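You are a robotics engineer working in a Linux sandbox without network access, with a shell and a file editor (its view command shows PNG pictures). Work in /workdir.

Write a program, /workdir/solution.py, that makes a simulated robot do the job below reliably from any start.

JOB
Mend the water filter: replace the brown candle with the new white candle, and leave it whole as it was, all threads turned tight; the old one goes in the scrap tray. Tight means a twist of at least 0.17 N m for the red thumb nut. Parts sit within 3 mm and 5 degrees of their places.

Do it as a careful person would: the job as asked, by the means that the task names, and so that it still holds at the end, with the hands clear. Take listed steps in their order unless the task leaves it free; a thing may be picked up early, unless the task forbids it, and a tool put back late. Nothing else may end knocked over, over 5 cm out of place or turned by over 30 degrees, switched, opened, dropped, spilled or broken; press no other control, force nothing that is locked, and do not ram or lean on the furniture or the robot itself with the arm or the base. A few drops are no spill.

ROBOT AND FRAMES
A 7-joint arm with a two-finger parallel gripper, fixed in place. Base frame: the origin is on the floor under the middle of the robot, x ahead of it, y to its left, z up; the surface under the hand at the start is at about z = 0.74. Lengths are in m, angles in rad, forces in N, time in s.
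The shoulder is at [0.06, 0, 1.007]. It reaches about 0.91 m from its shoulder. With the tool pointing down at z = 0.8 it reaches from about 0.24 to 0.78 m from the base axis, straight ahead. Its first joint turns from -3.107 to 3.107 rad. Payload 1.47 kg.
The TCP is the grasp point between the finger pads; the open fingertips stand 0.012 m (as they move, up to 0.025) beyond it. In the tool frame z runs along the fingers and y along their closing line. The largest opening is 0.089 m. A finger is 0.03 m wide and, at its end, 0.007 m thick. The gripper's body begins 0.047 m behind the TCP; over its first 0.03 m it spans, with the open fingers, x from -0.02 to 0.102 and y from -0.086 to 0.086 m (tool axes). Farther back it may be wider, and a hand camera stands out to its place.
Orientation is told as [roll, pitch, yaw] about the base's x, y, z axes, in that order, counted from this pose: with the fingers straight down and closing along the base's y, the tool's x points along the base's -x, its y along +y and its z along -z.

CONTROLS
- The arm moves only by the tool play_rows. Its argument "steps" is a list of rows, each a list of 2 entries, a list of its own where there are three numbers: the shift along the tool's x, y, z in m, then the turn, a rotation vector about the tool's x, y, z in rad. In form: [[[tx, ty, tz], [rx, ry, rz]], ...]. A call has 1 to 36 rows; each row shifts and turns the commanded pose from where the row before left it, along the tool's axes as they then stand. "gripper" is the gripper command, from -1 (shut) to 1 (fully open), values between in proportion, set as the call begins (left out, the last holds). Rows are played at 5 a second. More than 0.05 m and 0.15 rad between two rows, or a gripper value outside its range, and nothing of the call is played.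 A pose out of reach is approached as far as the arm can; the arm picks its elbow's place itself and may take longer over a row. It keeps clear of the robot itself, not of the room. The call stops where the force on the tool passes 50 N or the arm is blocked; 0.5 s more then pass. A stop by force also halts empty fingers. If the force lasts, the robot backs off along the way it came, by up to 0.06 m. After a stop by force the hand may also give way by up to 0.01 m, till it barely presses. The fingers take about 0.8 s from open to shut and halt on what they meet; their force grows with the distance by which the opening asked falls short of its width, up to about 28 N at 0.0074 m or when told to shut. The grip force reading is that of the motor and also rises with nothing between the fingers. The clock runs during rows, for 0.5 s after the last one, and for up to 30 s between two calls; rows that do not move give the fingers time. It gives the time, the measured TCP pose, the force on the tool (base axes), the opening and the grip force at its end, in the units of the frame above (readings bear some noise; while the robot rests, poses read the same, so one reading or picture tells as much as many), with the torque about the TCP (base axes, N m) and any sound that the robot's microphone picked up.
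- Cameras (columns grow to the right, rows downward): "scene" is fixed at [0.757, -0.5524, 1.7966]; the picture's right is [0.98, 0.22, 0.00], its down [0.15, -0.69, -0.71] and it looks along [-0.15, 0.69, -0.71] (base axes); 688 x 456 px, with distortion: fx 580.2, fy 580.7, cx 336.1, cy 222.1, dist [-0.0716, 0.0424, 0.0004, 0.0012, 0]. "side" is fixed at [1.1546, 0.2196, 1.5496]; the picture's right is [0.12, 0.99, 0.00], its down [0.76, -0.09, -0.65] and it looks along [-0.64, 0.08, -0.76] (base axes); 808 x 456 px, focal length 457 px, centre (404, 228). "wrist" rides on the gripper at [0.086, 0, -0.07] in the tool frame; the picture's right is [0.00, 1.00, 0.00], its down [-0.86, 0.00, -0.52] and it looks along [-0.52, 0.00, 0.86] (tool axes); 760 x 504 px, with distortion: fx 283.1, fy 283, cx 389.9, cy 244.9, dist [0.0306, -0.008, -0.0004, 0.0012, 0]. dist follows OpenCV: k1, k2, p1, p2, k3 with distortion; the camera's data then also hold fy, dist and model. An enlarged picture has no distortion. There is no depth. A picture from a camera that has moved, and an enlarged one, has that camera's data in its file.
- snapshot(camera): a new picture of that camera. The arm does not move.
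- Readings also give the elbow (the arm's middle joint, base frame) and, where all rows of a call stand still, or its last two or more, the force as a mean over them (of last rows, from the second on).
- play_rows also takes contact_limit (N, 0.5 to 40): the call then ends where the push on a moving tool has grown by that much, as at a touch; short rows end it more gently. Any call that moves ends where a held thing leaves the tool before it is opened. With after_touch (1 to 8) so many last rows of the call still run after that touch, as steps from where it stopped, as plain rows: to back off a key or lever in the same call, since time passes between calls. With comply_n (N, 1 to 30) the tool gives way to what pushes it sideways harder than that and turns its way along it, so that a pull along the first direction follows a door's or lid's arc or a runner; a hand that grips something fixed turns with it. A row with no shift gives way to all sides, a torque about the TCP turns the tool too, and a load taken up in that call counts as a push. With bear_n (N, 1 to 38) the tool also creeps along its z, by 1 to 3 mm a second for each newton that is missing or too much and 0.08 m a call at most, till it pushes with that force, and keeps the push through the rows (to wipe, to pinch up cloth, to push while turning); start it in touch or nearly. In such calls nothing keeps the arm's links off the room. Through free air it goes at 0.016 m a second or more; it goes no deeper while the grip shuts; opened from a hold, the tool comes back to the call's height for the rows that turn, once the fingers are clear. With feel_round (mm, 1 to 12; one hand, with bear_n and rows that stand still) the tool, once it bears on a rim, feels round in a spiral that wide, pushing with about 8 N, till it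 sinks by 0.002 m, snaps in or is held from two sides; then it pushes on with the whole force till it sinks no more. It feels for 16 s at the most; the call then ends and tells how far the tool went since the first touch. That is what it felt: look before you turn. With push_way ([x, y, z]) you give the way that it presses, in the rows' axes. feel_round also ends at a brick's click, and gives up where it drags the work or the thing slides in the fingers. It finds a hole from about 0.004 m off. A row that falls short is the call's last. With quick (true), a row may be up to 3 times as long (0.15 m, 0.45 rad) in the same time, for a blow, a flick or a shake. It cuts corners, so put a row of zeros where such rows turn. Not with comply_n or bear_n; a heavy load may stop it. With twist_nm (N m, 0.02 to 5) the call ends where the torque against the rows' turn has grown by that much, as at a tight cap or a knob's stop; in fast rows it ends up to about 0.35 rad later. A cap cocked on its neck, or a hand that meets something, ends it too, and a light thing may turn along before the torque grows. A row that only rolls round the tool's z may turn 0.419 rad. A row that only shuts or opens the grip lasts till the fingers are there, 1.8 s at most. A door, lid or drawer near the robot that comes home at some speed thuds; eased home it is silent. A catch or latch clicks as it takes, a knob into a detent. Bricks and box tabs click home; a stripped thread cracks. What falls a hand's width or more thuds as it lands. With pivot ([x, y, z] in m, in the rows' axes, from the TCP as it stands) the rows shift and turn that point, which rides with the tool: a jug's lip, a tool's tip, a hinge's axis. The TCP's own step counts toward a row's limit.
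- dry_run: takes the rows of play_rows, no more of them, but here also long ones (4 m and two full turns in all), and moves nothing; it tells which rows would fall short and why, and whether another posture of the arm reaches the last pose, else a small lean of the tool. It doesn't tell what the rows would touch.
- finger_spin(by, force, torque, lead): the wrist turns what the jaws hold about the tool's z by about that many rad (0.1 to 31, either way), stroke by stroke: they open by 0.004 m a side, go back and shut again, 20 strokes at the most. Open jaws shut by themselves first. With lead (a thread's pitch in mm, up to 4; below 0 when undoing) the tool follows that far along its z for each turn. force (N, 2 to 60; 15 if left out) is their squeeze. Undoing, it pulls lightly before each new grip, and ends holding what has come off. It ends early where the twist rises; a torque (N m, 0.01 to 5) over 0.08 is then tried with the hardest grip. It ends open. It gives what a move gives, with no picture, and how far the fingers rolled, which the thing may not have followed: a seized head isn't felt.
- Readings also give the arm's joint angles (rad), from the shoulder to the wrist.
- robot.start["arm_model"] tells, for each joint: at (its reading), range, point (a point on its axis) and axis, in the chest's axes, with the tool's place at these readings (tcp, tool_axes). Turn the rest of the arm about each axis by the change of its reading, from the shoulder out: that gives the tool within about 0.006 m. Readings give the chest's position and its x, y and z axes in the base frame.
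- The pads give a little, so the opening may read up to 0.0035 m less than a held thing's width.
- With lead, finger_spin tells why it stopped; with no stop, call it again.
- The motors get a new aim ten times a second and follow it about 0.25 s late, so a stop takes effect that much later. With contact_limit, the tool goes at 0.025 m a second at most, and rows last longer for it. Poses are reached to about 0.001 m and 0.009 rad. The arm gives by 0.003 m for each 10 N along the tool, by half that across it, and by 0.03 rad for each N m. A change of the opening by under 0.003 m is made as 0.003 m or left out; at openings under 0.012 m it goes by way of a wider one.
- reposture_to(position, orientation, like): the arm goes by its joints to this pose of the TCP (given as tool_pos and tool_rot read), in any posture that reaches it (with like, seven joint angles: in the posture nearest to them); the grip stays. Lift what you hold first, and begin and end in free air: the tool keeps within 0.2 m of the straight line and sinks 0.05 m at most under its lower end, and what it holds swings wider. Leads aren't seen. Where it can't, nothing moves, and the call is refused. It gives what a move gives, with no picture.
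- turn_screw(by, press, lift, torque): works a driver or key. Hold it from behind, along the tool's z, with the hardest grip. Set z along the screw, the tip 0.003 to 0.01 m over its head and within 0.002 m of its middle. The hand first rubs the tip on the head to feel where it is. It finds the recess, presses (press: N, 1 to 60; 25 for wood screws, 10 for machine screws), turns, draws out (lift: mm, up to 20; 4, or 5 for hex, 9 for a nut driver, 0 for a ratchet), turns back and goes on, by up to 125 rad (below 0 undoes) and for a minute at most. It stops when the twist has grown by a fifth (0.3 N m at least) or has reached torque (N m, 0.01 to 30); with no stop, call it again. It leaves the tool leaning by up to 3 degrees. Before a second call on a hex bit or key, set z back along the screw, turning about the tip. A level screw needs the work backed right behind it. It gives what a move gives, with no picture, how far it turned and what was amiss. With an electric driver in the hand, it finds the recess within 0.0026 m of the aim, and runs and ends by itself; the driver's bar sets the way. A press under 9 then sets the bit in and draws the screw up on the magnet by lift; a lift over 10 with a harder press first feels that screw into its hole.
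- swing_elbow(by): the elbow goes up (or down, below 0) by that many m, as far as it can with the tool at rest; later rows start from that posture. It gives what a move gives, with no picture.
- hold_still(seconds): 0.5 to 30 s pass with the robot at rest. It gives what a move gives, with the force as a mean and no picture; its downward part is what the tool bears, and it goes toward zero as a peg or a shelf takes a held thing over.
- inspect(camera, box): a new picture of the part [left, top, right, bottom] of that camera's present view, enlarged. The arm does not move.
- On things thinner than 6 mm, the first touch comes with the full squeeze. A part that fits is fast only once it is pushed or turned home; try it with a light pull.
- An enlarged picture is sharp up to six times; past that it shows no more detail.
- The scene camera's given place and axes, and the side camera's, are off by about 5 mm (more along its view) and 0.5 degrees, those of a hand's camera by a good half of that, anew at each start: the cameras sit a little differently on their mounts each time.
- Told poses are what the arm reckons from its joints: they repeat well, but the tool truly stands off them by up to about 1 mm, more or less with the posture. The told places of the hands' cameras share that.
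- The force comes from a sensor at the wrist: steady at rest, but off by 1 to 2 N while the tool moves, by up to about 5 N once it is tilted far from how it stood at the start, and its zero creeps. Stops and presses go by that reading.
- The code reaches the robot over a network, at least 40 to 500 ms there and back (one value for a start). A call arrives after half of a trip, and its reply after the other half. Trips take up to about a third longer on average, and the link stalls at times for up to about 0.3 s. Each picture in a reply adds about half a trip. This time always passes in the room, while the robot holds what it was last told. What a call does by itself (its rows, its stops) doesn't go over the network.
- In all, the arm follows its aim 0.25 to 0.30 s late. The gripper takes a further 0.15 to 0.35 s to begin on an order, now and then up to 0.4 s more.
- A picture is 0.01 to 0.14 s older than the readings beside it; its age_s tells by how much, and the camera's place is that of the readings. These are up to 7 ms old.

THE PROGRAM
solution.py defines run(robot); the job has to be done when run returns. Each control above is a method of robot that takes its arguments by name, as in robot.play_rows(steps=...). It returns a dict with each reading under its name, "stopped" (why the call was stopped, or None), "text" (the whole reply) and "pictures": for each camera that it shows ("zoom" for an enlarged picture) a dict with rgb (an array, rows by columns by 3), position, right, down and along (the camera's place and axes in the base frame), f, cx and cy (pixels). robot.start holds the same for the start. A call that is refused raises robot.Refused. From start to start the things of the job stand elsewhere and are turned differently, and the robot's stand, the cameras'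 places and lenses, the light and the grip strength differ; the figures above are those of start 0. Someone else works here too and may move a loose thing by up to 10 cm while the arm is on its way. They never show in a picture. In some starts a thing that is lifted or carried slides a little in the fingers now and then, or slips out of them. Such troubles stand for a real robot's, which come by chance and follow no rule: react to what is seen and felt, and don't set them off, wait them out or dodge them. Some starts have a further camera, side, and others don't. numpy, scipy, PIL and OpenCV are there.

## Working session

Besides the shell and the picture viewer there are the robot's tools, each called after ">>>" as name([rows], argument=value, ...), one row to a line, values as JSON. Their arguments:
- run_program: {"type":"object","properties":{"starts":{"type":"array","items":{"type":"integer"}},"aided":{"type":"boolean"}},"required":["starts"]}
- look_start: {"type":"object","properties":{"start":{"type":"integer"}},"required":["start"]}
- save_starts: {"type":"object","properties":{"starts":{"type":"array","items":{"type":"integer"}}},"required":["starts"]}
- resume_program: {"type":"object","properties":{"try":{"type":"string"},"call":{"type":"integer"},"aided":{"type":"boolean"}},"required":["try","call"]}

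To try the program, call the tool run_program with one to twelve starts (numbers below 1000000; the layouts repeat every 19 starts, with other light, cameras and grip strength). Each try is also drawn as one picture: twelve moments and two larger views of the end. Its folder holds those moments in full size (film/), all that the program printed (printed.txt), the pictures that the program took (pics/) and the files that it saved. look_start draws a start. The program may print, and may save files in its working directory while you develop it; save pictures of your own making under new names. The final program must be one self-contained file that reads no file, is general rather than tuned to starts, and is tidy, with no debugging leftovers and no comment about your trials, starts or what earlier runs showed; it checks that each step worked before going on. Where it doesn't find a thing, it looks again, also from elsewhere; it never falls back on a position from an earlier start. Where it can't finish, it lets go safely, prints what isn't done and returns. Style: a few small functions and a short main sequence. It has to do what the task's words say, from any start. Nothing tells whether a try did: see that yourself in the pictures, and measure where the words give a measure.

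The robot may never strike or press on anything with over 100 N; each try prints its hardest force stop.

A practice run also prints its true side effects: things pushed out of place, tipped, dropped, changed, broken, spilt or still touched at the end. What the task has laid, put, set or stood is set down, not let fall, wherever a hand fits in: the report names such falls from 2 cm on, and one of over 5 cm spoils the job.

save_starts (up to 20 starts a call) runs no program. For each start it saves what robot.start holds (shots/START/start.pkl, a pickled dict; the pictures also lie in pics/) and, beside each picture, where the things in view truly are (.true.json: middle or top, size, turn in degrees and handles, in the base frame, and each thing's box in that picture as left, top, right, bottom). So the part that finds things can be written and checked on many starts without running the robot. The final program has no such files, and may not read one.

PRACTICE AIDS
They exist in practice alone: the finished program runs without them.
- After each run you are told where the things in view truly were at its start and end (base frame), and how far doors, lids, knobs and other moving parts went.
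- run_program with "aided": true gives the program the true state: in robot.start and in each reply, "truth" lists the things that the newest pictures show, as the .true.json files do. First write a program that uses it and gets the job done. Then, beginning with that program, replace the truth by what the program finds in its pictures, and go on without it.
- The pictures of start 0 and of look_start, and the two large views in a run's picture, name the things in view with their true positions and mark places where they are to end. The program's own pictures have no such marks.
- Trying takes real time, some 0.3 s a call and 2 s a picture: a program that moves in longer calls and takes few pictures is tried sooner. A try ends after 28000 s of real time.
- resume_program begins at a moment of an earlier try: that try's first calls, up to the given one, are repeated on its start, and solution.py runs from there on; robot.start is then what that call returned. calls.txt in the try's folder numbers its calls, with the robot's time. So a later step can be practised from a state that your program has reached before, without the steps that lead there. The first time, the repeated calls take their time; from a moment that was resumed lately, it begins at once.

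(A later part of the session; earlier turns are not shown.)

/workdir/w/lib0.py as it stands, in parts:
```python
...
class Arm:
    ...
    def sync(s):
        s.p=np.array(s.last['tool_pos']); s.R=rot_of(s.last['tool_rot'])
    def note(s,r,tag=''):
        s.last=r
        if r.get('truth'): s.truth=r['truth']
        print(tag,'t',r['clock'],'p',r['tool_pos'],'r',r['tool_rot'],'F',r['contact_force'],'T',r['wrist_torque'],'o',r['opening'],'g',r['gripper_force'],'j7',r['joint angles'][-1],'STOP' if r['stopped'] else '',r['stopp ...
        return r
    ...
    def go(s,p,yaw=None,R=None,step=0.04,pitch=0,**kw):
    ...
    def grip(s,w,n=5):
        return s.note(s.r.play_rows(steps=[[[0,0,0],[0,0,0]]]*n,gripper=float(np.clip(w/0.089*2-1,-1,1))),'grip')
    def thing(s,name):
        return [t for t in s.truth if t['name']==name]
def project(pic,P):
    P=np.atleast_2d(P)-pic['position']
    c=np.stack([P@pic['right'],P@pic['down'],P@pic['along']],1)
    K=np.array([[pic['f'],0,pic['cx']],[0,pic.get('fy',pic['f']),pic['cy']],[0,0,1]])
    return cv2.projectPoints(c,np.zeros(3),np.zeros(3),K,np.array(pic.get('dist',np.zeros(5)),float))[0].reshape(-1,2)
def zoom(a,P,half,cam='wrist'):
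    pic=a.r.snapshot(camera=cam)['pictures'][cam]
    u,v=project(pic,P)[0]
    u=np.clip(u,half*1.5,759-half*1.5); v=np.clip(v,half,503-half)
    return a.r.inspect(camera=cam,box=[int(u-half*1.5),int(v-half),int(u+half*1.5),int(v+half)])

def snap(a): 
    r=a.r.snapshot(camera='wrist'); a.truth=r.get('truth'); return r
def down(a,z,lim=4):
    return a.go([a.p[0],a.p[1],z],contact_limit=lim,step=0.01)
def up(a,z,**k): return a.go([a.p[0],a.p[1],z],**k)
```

```bash
cd /workdir; d=$(ls -d runs/* | tail -1); tail -n +17 $d/printed.txt | cut -c1-330 | awk '{ if ($1 ~ /^\[[0-9-]/) {if (n++<20) print} else print }' | sed 's/ o 0/ o/; s/, /,/g'
```

```text
go t 482.8 p [0.4175,0.3154,0.9503] r [-0.002,0.0,-0.031] F [-0.2,0.2,0.0] T [-0.03,-0.03,0.01] o.024 g 28.1 j7 -2.393  
go t 483.8 p [0.4167,0.316,0.9246] r [-0.002,0.002,-0.033] F [-0.3,0.4,0.0] T [-0.07,-0.04,0.01] o.024 g 28.2 j7 -2.395  
go t 485.4 p [0.4164,0.3155,0.9049] r [-0.004,0.0,-0.033] F [0.2,0.0,0.6] T [-0.04,0.02,0.01] o.024 g 27.6 j7 -2.4 STOP stopped in row 3: the force on the tool changed by as much as was asked; the commanded pose now lies on the row's line,as far along as the tool got
roll 4.60 t 488.9 p [0.4172,0.3149,0.9042] r [-0.002,0.0,1.651] F [-0.1,-2.6,0.9] T [0.0,-0.01,0.03] o.024 g 27.4 j7 2.19  
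      [1.002,0.096,-0.284,2.121,0.033,0.927,2.19]
roll -4.60 t 492.5 p [0.417,0.3162,0.9036] r [0.004,0.0,-0.026] F [-0.1,0.3,0.3] T [-0.05,-0.01,0.02] o.0336 g 0.2 j7 -2.391  
      [0.7,0.094,0.024,2.121,0.0,0.925,-2.391]
roll 4.60 t 496.2 p [0.4172,0.3155,0.9028] r [0.002,0.0,1.648] F [-1.2,-2.4,0.8] T [-0.02,-0.01,0.04] o.0237 g 28.2 j7 2.194  
      [0.955,0.099,-0.237,2.119,0.031,0.927,2.194]
roll -4.60 t 500.8 p [0.4169,0.3152,0.9019] r [-0.002,-0.004,-0.029] F [-0.2,0.5,-0.1] T [-0.08,-0.03,0.01] o.0336 g 0.0 j7 -2.379  
      [0.66,0.094,0.066,2.124,-0.012,0.922,-2.379]
roll 4.60 t 504.8 p [0.4172,0.3147,0.9018] r [-0.003,-0.004,1.653] F [3.3,-0.9,1.7] T [-0.09,-0.16,0.01] o.0231 g 27.9 j7 2.204  
      [0.791,0.093,-0.068,2.129,0.009,0.915,2.204]
roll -4.60 t 509.6 p [0.4159,0.3154,0.9012] r [0.003,0.0,-0.022] F [0.0,0.7,0.4] T [-0.09,0.01,0.0] o.0339 g 0.1 j7 -2.377  
      [0.525,0.096,0.204,2.128,-0.021,0.916,-2.377]
roll 4.60 t 514.2 p [0.4171,0.3145,0.9004] r [0.0,0.002,1.653] F [0.5,-2.0,2.5] T [-0.09,0.03,0.02] o.0231 g 27.7 j7 2.217  
      [0.686,0.098,0.037,2.124,-0.007,0.922,2.217]
roll -4.60 t 518.1 p [0.4164,0.3153,0.9001] r [0.004,0.002,-0.028] F [0.1,0.2,0.4] T [-0.03,0.01,0.02] o.0345 g 0.0 j7 -2.379  
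      [0.581,0.098,0.145,2.128,-0.014,0.916,-2.379]
roll 4.60 t 521.7 p [0.4174,0.3147,0.8993] r [0.0,0.002,1.649] F [0.6,-2.0,2.6] T [-0.05,0.0,0.03] o.0237 g 28.2 j7 2.215  
      [0.731,0.101,-0.009,2.126,0.0,0.918,2.215]
roll -4.60 t 525.3 p [0.417,0.3157,0.8986] r [0.004,0.002,-0.03] F [0.4,0.5,0.2] T [-0.07,0.06,0.0] o.0336 g 0.1 j7 -2.367  
      [0.466,0.105,0.264,2.128,-0.03,0.913,-2.367]
roll 4.60 t 528.9 p [0.4172,0.315,0.8981] r [0.0,0.004,1.649] F [1.7,-2.3,2.7] T [-0.05,0.02,0.03] o.024 g 27.7 j7 2.21  
      [0.798,0.103,-0.075,2.126,0.007,0.915,2.21]
roll -4.60 t 532.7 p [0.4161,0.3158,0.898] r [0.004,-0.002,-0.026] F [0.0,0.1,0.0] T [-0.01,0.01,0.01] o.0336 g 0.0 j7 -2.37  
      [0.518,0.101,0.213,2.135,-0.026,0.906,-2.37]
roll 4.60 t 536.3 p [0.417,0.3152,0.8973] r [0.003,-0.001,1.648] F [3.0,-0.1,2.4] T [-0.06,0.03,0.04] o.0237 g 27.9 j7 2.217  
      [0.693,0.105,0.03,2.128,0.0,0.911,2.217]
roll -4.60 t 539.9 p [0.4158,0.316,0.8964] r [0.003,0.003,-0.028] F [0.2,0.5,0.1] T [-0.07,0.03,0.01] o.0336 g 0.0 j7 -2.374  
      [0.548,0.105,0.182,2.131,-0.019,0.908,-2.374]
roll 4.60 t 544.0 p [0.4171,0.3149,0.8955] r [-0.004,0.002,1.648] F [1.4,-2.1,2.8] T [-0.14,-0.25,0.02] o.0231 g 28.0 j7 2.22  
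      [0.719,0.103,0.005,2.135,-0.005,0.902,2.22]
roll -4.60 t 548.3 p [0.4161,0.316,0.8948] r [0.002,0.002,-0.026] F [-0.1,0.2,0.0] T [-0.02,-0.01,0.02] o.0339 g 0.1 j7 -2.363  
      [0.447,0.11,0.284,2.133,-0.037,0.904,-2.363]
roll 4.60 t 550.3 p [0.4171,0.3154,0.8947] r [-0.004,0.002,-0.719] F [0.4,0.8,0.2] T [-0.1,0.02,-0.11] o.0228 g 27.5 j7 -1.674 STOP stopped in row 5: the torque grew by the amount asked; the commanded pose is now the measured one
      [0.471,0.113,0.258,2.128,-0.035,0.909,-1.674]
 t 551.4 p [0.4171,0.3155,0.8947] r [-0.004,0.002,-0.719] F [-0.2,0.7,0.2] T [-0.05,-0.01,-0.07] o.0228 g 28.1 j7 -1.674  
roll 0.04 t 552.2 p [0.4171,0.3155,0.8947] r [-0.005,0.003,-0.747] F [0.7,0.8,-0.2] T [-0.13,0.06,0.23] o.0228 g 27.5 j7 -1.646  
      [0.473,0.113,0.257,2.126,-0.033,0.911,-1.646]
roll 0.04 t 553.0 p [0.4171,0.3155,0.8947] r [-0.006,0.003,-0.79] F [0.6,0.2,0.0] T [-0.04,0.06,0.24] o.0228 g 27.8 j7 -1.604  
      [0.475,0.113,0.255,2.126,-0.033,0.911,-1.604]
roll 0.04 t 553.7 p [0.4171,0.3155,0.8947] r [-0.005,0.003,-0.829] F [0.9,1.0,0.0] T [-0.1,0.05,0.22] o.0228 g 27.6 j7 -1.566  
      [0.476,0.113,0.253,2.126,-0.031,0.911,-1.566]
roll 0.04 t 554.5 p [0.4171,0.3155,0.8947] r [-0.005,0.005,-0.865] F [-0.2,0.1,0.0] T [-0.06,0.01,0.32] o.0231 g 28.2 j7 -1.532  
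 t 556.2 p [0.4171,0.3155,0.8947] r [-0.005,0.005,-0.869] F [-0.3,0.6,-0.2] T [-0.02,-0.01,0.23] o.0231 g 27.8 j7 -1.529  
[{'name': 'red thumb nut','centre': [0.417,0.315,0.88],'size': [0.024,0.024,0.015],'yaw': -4.0,'tilt': 0,'foot_top_z': [0.873,0.888]},{'name': 'red thumb nut','centre': [0.229,0.349,0.747],'size': [0.024,0.024,0.015],'yaw': -61.0,'tilt': 0,'foot_top_z': [0.74,0.755]}] [{'name': 'filter base','centre': [0.43
grip t 557.5 p [0.4171,0.3155,0.8947] r [-0.006,0.005,-0.878] F [0.0,0.4,-0.1] T [-0.06,0.0,0.01] o.0339 g 0.1 j7 -1.52  
grip t 558.6 p [0.4171,0.3155,0.8947] r [-0.006,0.005,-0.878] F [-0.2,0.3,0.1] T [-0.07,0.0,0.01] o.0231 g 28.3 j7 -1.52  
roll -0.02 t 559.4 p [0.4171,0.3156,0.8947] r [-0.007,0.005,-0.866] F [0.3,0.8,-0.1] T [-0.05,0.02,-0.21] o.0231 g 27.9 j7 -1.531  
roll -0.02 t 560.2 p [0.4171,0.3156,0.8947] r [-0.009,0.004,-0.844] F [0.3,1.0,-0.2] T [-0.06,0.02,-0.21] o.0231 g 27.4 j7 -1.55  
roll -0.02 t 561.0 p [0.417,0.3156,0.8947] r [-0.007,-0.002,-0.826] F [0.4,0.6,0.1] T [-0.07,0.09,-0.23] o.0231 g 27.5 j7 -1.562  
roll -0.02 t 561.8 p [0.417,0.3155,0.8947] r [-0.004,0.002,-0.805] F [-0.1,0.8,0.0] T [-0.06,0.03,-0.24] o.0228 g 27.9 j7 -1.587  
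roll -0.02 t 562.6 p [0.417,0.3155,0.8947] r [-0.005,-0.001,-0.784] F [0.0,0.6,0.3] T [-0.06,-0.01,-0.21] o.0228 g 28.3 j7 -1.607  
roll -0.02 t 563.4 p [0.417,0.3156,0.8947] r [-0.005,0.0,-0.764] F [0.1,0.6,0.3] T [-0.09,0.02,-0.23] o.0228 g 27.3 j7 -1.625  
roll -0.02 t 564.2 p [0.417,0.3156,0.8947] r [-0.008,-0.002,-0.743] F [0.1,0.9,0.2] T [-0.14,0.02,-0.19] o.0228 g 27.9 j7 -1.644  
roll -0.02 t 565.0 p [0.417,0.3156,0.8947] r [-0.007,0.0,-0.721] F [0.2,0.5,0.2] T [-0.05,0.09,-0.22] o.0228 g 27.9 j7 -1.667  
roll -0.02 t 565.7 p [0.417,0.3156,0.8947] r [-0.007,-0.002,-0.702] F [-0.2,0.3,0.1] T [-0.01,-0.01,-0.22] o.0228 g 27.9 j7 -1.686  
roll -0.02 t 566.5 p [0.417,0.3156,0.8947] r [-0.005,-0.002,-0.681] F [-0.1,0.5,0.0] T [-0.03,0.0,-0.2] o.0228 g 28.1 j7 -1.705  
roll -0.02 t 567.3 p [0.417,0.3156,0.8947] r [-0.005,-0.002,-0.66] F [0.0,0.5,-0.2] T [-0.02,0.02,-0.2] o.0228 g 28.1 j7 -1.726  
roll -0.02 t 568.1 p [0.417,0.3155,0.8947] r [-0.005,-0.002,-0.639] F [0.0,0.6,-0.3] T [-0.05,0.01,-0.19] o.0231 g 28.2 j7 -1.747  
roll -0.02 t 568.9 p [0.417,0.3155,0.8947] r [-0.006,-0.002,-0.618] F [-0.1,0.6,0.2] T [-0.06,0.01,-0.18] o.0231 g 28.3 j7 -1.768  
roll -0.02 t 569.7 p [0.417,0.3155,0.8947] r [-0.005,-0.002,-0.606] F [0.3,0.4,-0.2] T [-0.04,0.05,-0.17] o.0231 g 28.2 j7 -1.78  
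grip t 571.0 p [0.417,0.3155,0.8947] r [-0.005,-0.002,-0.597] F [0.1,0.5,0.0] T [-0.06,0.02,0.01] o.0339 g 0.0 j7 -1.789  
grip t 572.4 p [0.417,0.3155,0.8948] r [-0.007,-0.002,-0.597] F [0.0,0.5,0.1] T [-0.08,0.01,0.02] o.0231 g 27.8 j7 -1.789  
roll 0.06 t 573.2 p [0.417,0.3155,0.8947] r [-0.004,0.0,-0.651] F [0.8,1.1,0.0] T [-0.21,0.13,0.16] o.0231 g 28.0 j7 -1.738  
roll 0.06 t 574.0 p [0.417,0.3155,0.8947] r [-0.005,0.002,-0.711] F [0.2,0.2,0.0] T [-0.02,0.05,0.16] o.0231 g 27.9 j7 -1.681  
roll 0.06 t 574.8 p [0.417,0.3155,0.8947] r [-0.005,0.003,-0.768] F [0.7,0.8,0.1] T [-0.04,0.05,0.19] o.0228 g 27.8 j7 -1.625  
roll 0.06 t 575.6 p [0.4171,0.3155,0.8947] r [-0.007,0.003,-0.829] F [0.0,0.2,0.4] T [-0.05,0.01,0.21] o.0228 g 27.7 j7 -1.566  
roll 0.06 t 576.4 p [0.4169,0.3157,0.8947] r [-0.005,0.005,-0.885] F [-0.4,0.1,0.5] T [-0.02,0.01,0.36] o.0231 g 28.3 j7 -1.511  
roll 0.06 t 577.2 p [0.4169,0.3157,0.8947] r [-0.003,0.005,-0.937] F [0.3,0.4,0.0] T [-0.05,0.02,0.43] o.0231 g 28.2 j7 -1.459  
roll 0.06 t 578.0 p [0.4168,0.3159,0.8946] r [-0.002,0.003,-1.009] F [0.1,0.5,0.2] T [-0.04,0.06,0.33] o.0237 g 27.8 j7 -1.388  
roll 0.06 t 578.8 p [0.4167,0.3162,0.8947] r [-0.002,0.005,-1.065] F [1.1,2.5,0.0] T [-0.02,0.0,0.3] o.0237 g 27.7 j7 -1.332  
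roll 0.06 t 579.6 p [0.417,0.3158,0.8947] r [-0.004,0.004,-1.124] F [0.6,1.4,-0.1] T [0.01,-0.01,0.27] o.0237 g 27.7 j7 -1.272  
roll 0.06 t 580.4 p [0.417,0.3153,0.8948] r [-0.003,0.004,-1.186] F [0.2,0.6,-0.1] T [-0.04,-0.03,0.22] o.0237 g 27.4 j7 -1.213  
roll 0.06 t 581.1 p [0.417,0.3154,0.8948] r [-0.005,0.003,-1.246] F [0.3,0.2,0.2] T [0.0,0.07,0.19] o.0237 g 27.8 j7 -1.154  
roll 0.06 t 581.9 p [0.417,0.3155,0.8947] r [-0.005,0.005,-1.309] F [0.1,0.7,0.2] T [-0.03,-0.01,0.16] o.0231 g 27.7 j7 -1.093  
roll 0.06 t 582.7 p [0.417,0.3155,0.8947] r [-0.005,0.0,-1.366] F [-0.2,0.1,0.2] T [-0.06,-0.02,0.29] o.0231 g 27.6 j7 -1.028  
roll 0.06 t 583.5 p [0.4169,0.3157,0.8947] r [-0.005,0.002,-1.422] F [0.1,0.2,0.3] T [-0.03,0.04,0.42] o.0231 g 28.1 j7 -0.976  
roll 0.06 t 584.3 p [0.4169,0.3161,0.8946] r [-0.002,0.004,-1.485] F [1.2,2.6,0.1] T [0.0,0.01,0.37] o.0237 g 27.8 j7 -0.913  
roll 0.06 t 585.1 p [0.417,0.3156,0.8946] r [-0.002,0.002,-1.545] F [1.0,1.8,0.0] T [0.04,0.04,0.32] o.0237 g 27.5 j7 -0.853  
roll 0.06 t 585.9 p [0.4171,0.3158,0.8944] r [-0.003,0.002,-1.609] F [0.3,0.4,0.2] T [-0.01,0.01,0.3] o.0237 g 27.5 j7 -0.791  
roll 0.06 t 586.6 p [0.4171,0.3159,0.8944] r [-0.004,0.002,-1.669] F [0.3,0.4,0.1] T [-0.02,0.0,0.25] o.0237 g 27.1 j7 -0.731  
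roll 0.06 t 587.4 p [0.4171,0.3159,0.8944] r [-0.004,-0.002,-1.726] F [0.8,0.5,0.0] T [-0.04,0.05,0.18] o.0237 g 27.7 j7 -0.67  
roll 0.06 t 588.3 p [0.4172,0.3159,0.8943] r [-0.003,0.0,-1.791] F [0.2,0.3,0.2] T [-0.04,0.02,0.18] o.0237 g 27.9 j7 -0.607  
roll 0.06 t 589.1 p [0.4172,0.3161,0.8943] r [-0.003,0.0,-1.85] F [0.2,0.7,0.0] T [-0.04,-0.05,0.21] o.0231 g 27.5 j7 -0.548  
roll 0.06 t 589.9 p [0.4172,0.3161,0.8943] r [-0.004,0.0,-1.906] F [0.1,0.2,0.0] T [-0.01,0.0,0.32] o.0228 g 27.7 j7 -0.494  
roll 0.06 t 590.7 p [0.4173,0.3162,0.8943] r [-0.004,0.001,-1.964] F [0.9,2.2,0.1] T [-0.03,-0.02,0.41] o.0231 g 27.3 j7 -0.436  
roll 0.06 t 591.5 p [0.4172,0.316,0.8943] r [-0.003,0.002,-2.025] F [-0.1,0.6,0.4] T [-0.06,-0.01,0.38] o.0237 g 27.5 j7 -0.375  
roll 0.06 t 592.2 p [0.4172,0.316,0.8943] r [-0.002,-0.002,-2.086] F [0.1,0.4,0.3] T [-0.03,0.01,0.3] o.0237 g 27.4 j7 -0.312  
[{'name': 'red thumb nut','centre': [0.417,0.315,0.88],'size': [0.024,0.024,0.015],'yaw': -4.0,'tilt': 0,'foot_top_z': [0.873,0.888]},{'name': 'red thumb nut','centre': [0.229,0.349,0.747],'size': [0.024,0.024,0.015],'yaw': -61.0,'tilt': 0,'foot_top_z': [0.74,0.755]}] [{'name': 'filter base','centre': [0.43
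grip t 593.5 p [0.4173,0.316,0.8943] r [-0.002,-0.002,-2.096] F [0.1,0.4,0.6] T [-0.06,0.03,0.01] o.0336 g 0.1 j7 -0.302  
grip t 594.7 p [0.4172,0.316,0.8943] r [-0.002,-0.002,-2.096] F [0.0,0.6,0.5] T [-0.1,0.02,0.01] o.0237 g 28.2 j7 -0.302  
 t 595.5 p [0.4172,0.316,0.8943] r [-0.002,-0.002,-2.096] F [0.1,0.3,0.6] T [-0.05,0.03,0.01] o.0237 g 28.3 j7 -0.302  
 t 596.3 p [0.4173,0.316,0.8943] r [-0.002,-0.002,-2.095] F [-1.4,2.9,0.1] T [-0.06,-0.01,-0.01] o.0237 g 27.7 j7 -0.304  
 t 597.1 p [0.4173,0.316,0.8943] r [-0.002,-0.002,-2.095] F [-3.2,2.8,0.6] T [-0.06,-0.01,-0.04] o.0237 g 28.0 j7 -0.304  
 t 597.9 p [0.4173,0.316,0.8943] r [-0.002,-0.002,-2.095] F [-3.1,2.6,0.7] T [-0.04,0.02,-0.05] o.0237 g 28.2 j7 -0.304  
 t 598.7 p [0.4173,0.316,0.8943] r [-0.002,-0.004,-2.095] F [-5.0,2.1,1.4] T [-0.04,-0.04,-0.09] o.0237 g 27.9 j7 -0.304  
 t 599.5 p [0.4173,0.316,0.8943] r [0.0,-0.004,-2.093] F [-6.0,4.7,1.1] T [-0.17,-0.06,-0.03] o.0237 g 27.7 j7 -0.304  
 t 600.2 p [0.4173,0.316,0.8943] r [0.0,-0.003,-2.091] F [-5.9,4.5,1.2] T [-0.12,-0.03,-0.05] o.0237 g 27.8 j7 -0.305  
 t 601.0 p [0.4174,0.316,0.8943] r [-0.001,-0.005,-2.091] F [-7.5,4.6,1.5] T [-0.16,-0.04,-0.02] o.0237 g 28.0 j7 -0.307  
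[{'name': 'red thumb nut','centre': [0.417,0.315,0.88],'size': [0.024,0.024,0.015],'yaw': -4.0,'tilt': 0,'foot_top_z': [0.873,0.888]},{'name': 'red thumb nut','centre': [0.229,0.349,0.747],'size': [0.024,0.024,0.015],'yaw': -61.0,'tilt': 0,'foot_top_z': [0.74,0.755]}] [{'name': 'filter base','centre': [0.43
```

```bash
cd /workdir; d=runs/007_start7; head -17 $d/printed.txt | cut -c1-330; ls $d/film; grep -n . $d/calls.txt | sed -n '76,96p'
```

```text
go t 450.2 p [0.3442, 0.2182, 0.9698] r [0.003, -0.009, 0.546] F [0.0, 0.3, -0.1] T [-0.04, -0.01, 0.01] o 0.0597 g 0.0 j7 -2.878  
go t 453.2 p [0.2199, 0.4697, 0.9709] r [0.007, 0.0, -1.031] F [-0.5, 0.5, 0.2] T [-0.06, -0.06, 0.01] o 0.0597 g 0.0 j7 -0.86  
go t 454.5 p [0.2204, 0.4705, 0.8808] r [0.007, 0.002, -1.028] F [-0.4, 0.3, 0.1] T [-0.03, -0.06, 0.02] o 0.0597 g 0.0 j7 -0.853  
go t 456.0 p [0.2205, 0.4707, 0.8573] r [0.009, 0.002, -1.028] F [-0.4, 0.5, 0.3] T [-0.05, -0.05, 0.01] o 0.0597 g 0.1 j7 -0.848  
grip t 458.2 p [0.2205, 0.4703, 0.8578] r [0.007, 0.0, -1.028] F [-0.3, -0.3, -0.1] T [-0.04, 0.01, 0.02] o 0.0279 g 28.1 j7 -0.848  
go t 459.5 p [0.2201, 0.4692, 0.9759] r [0.007, 0.002, -1.028] F [-0.2, 0.1, -0.3] T [-0.02, -0.03, 0.01] o 0.0 g 20.5 j7 -0.862 STOP stopped in row 4: the held thing left the tool; the commanded pose is now the measured one
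go t 462.5 p [0.4392, 0.2767, 1.0201] r [0.002, 0.0, -1.03] F [-0.1, 0.3, 0.0] T [-0.04, -0.01, 0.02] o 0.0 g 20.5 j7 -1.477  
go t 464.9 p [0.4404, 0.2749, 0.9302] r [0.002, 0.0, -1.03] F [-0.3, 0.5, -0.2] T [-0.07, -0.04, 0.01] o 0.0 g 20.6 j7 -1.491  
go t 467.8 p [0.4405, 0.2752, 0.8696] r [0.0, 0.0, -1.03] F [0.0, 0.2, 0.1] T [-0.01, 0.0, 0.01] o 0.0 g 20.6 j7 -1.504  
grip t 470.2 p [0.4405, 0.2753, 0.8697] r [0.002, 0.0, -1.03] F [-0.2, 0.3, 0.1] T [-0.02, -0.03, 0.01] o 0.0501 g 0.0 j7 -1.504  
go t 471.2 p [0.4403, 0.2754, 0.9495] r [0.003, 0.0, -1.03] F [0.0, 0.2, -0.4] T [-0.03, 0.0, 0.01] o 0.0501 g 0.1 j7 -1.487  
go t 473.6 p [0.2796, 0.2994, 0.9499] r [0.0, 0.0, -1.03] F [-0.1, 0.6, 0.1] T [-0.08, -0.01, 0.02] o 0.0501 g 0.1 j7 -1.168  
go t 475.1 p [0.2799, 0.2995, 0.7895] r [0.0, -0.002, -1.03] F [0.1, 0.5, 0.2] T [-0.06, 0.01, 0.01] o 0.0501 g 0.2 j7 -1.173  
go t 476.6 p [0.2803, 0.2997, 0.766] r [0.0, -0.002, -1.03] F [-0.1, 0.5, -0.2] T [-0.06, -0.02, 0.02] o 0.0501 g 0.1 j7 -1.173  
grip t 479.0 p [0.2803, 0.2997, 0.766] r [0.002, 0.0, -1.03] F [-0.2, 0.5, 0.0] T [-0.07, -0.03, 0.02] o 0.024 g 28.3 j7 -1.173  
go t 480.6 p [0.2798, 0.2985, 0.949] r [0.0, 0.0, -1.03] F [0.0, 0.2, -0.3] T [-0.03, 0.0, 0.01] o 0.024 g 28.5 j7 -1.166  
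go t 482.8 p [0.4175, 0.3154, 0.9503] r [-0.002, 0.0, -0.031] F [-0.2, 0.2, 0.0] T [-0.03, -0.03, 0.01] o 0.024 g 28.1 j7 -2.393  
00_448s.png
01_474s.png
02_474s.png
03_501s.png
04_501s.png
05_529s.png
06_529s.png
07_557s.png
08_557s.png
09_587s.png
10_587s.png
11_601s.png
76:76 446.4 s play_rows
77:77 448.1 s play_rows
78:78 448.2 s snapshot
79:79 450.2 s play_rows
80:80 453.2 s play_rows
81:81 454.5 s play_rows
82:82 456.0 s play_rows
83:83 458.2 s play_rows
84:84 459.5 s play_rows
85:85 462.5 s play_rows
86:86 464.9 s play_rows
87:87 467.8 s play_rows
88:88 470.2 s play_rows
89:89 471.2 s play_rows
90:90 473.6 s play_rows
91:91 475.1 s play_rows
92:92 476.6 s play_rows
93:93 479.0 s play_rows
94:94 480.6 s play_rows
95:95 482.8 s play_rows
96:96 483.8 s play_rows
```

View /workdir/runs/007_start7/film.png

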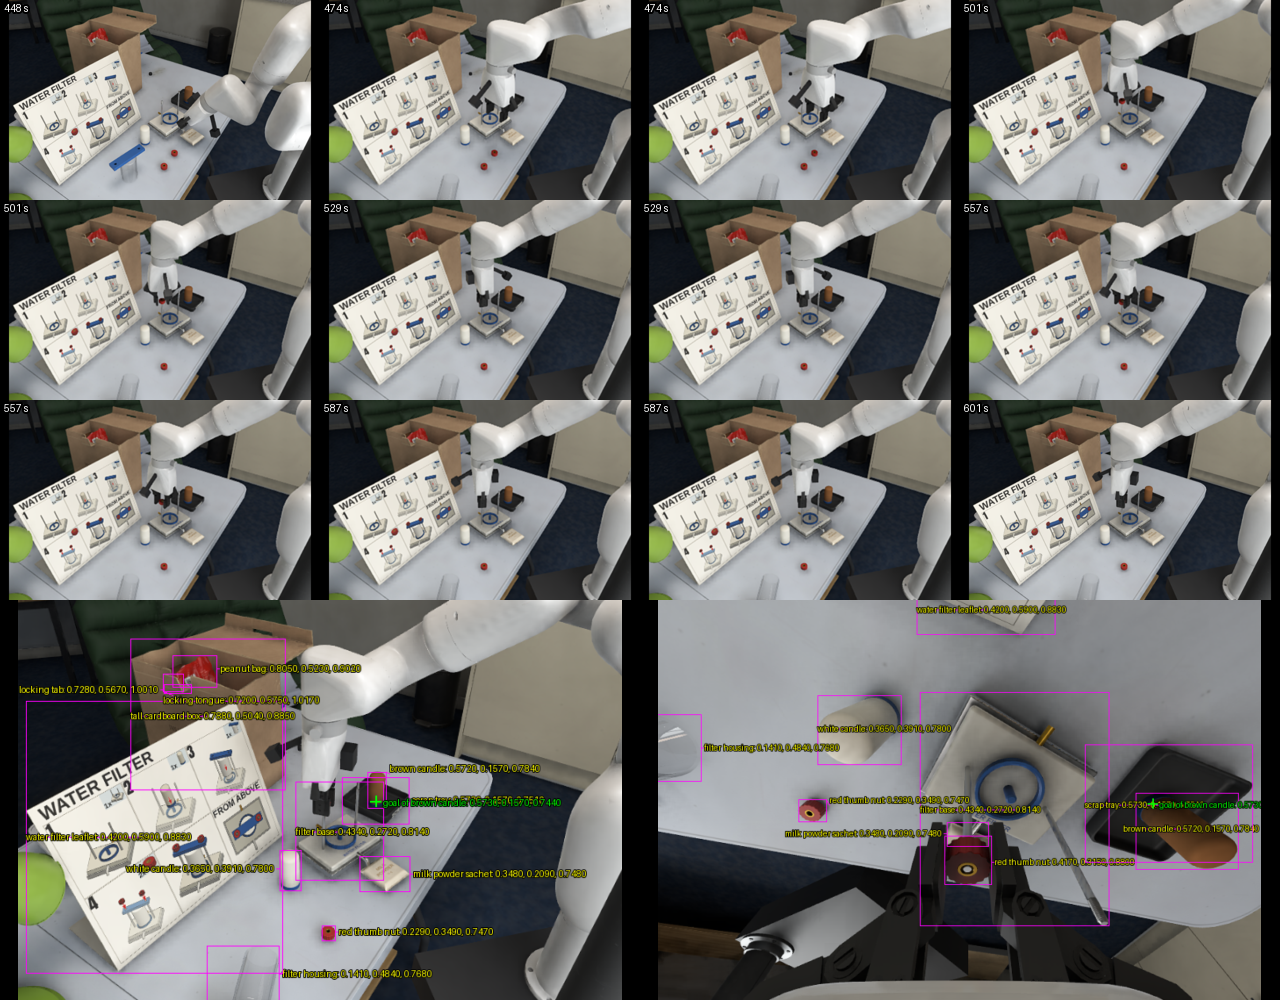

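```bash
cd /workdir; cat w/lib0.py > solution.py; cat >> solution.py <<'E'
def box(a,pic,P,half):
    u,v=project(pic,P)[0]; h,w=pic['rgb'].shape[:2]
    u=np.clip(u,half*w/h,w-1-half*w/h); v=np.clip(v,half,h-1-half)
    return [int(u-half*w/h),int(v-half),int(u+half*w/h),int(v+half)]
def run(robot):
    a=Arm(robot)
    h=a.thing('filter housing')[0]; c=np.array(h['centre']); yaw=np.radians(h['yaw'])
    w=np.array(a.thing('white candle')[0]['centre']); tray=a.thing('scrap tray')[0]; tray=np.array(tray.get('top',tray.get('centre')))
    f=np.array([-np.sin(yaw),np.cos(yaw),0])
    print(robot.dry_run(steps=[[[-0.6,0,0],[0,0,0]]]))
    p=c-0.12*f; az=np.arctan2(p[1],p[0]-0.06)
    r=robot.reposture_to(position=[p[0],p[1],1.08],orientation=[0,0,yaw],like=[az,0,0,1.8,0,1.4,az-yaw-np.pi]); a.note(r); print(r['joint angles']); a.sync()
    snap(a)
    for k,(dy,z) in enumerate(((0.6,0.93),(-0.9,0.93),(-2.3,0.93),(-3.7,0.93),(-3.0,1.0))):
        if k: a.go([c[0],c[1],z],yaw+(dy+last)/2)
        a.go([c[0],c[1],z],yaw+dy); last=dy
        zoom(a,c+[0,0,0.06],110)
    a.go([c[0],c[1],1.0],yaw-1.5)
    a.go([w[0],w[1],0.97],yaw); snap(a); up(a,0.86); zoom(a,w,110); down(a,0.812); zoom(a,w,130); a.grip(0,1); up(a,0.95); zoom(a,a.p-[0,0,0.04],130)
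    up(a,0.83); down(a,0.8); a.grip(0.06,1); up(a,0.97)
    p=c-0.15*f
    for cam in ('scene','side'):
        pic=robot.start['pictures'][cam]; al=pic['along']; y=np.arctan2(al[1],al[0])
        if cam=='side': continue
        for k,g in enumerate((0.036,0.056,0.036)):
            yy=y+(np.pi/2 if k==2 else 0); yy=(yy-az+np.pi+np.pi/2)%np.pi-np.pi-np.pi/2+az+0.0
            a.go([p[0],p[1],0.93],(yaw+yy)/2);a.go([p[0],p[1],0.93],yy); a.grip(g,1)
            robot.inspect(camera=cam,box=box(a,pic,a.p+[0,0,0.06],70)); snap(a)
E
```

```text
(no output)
```

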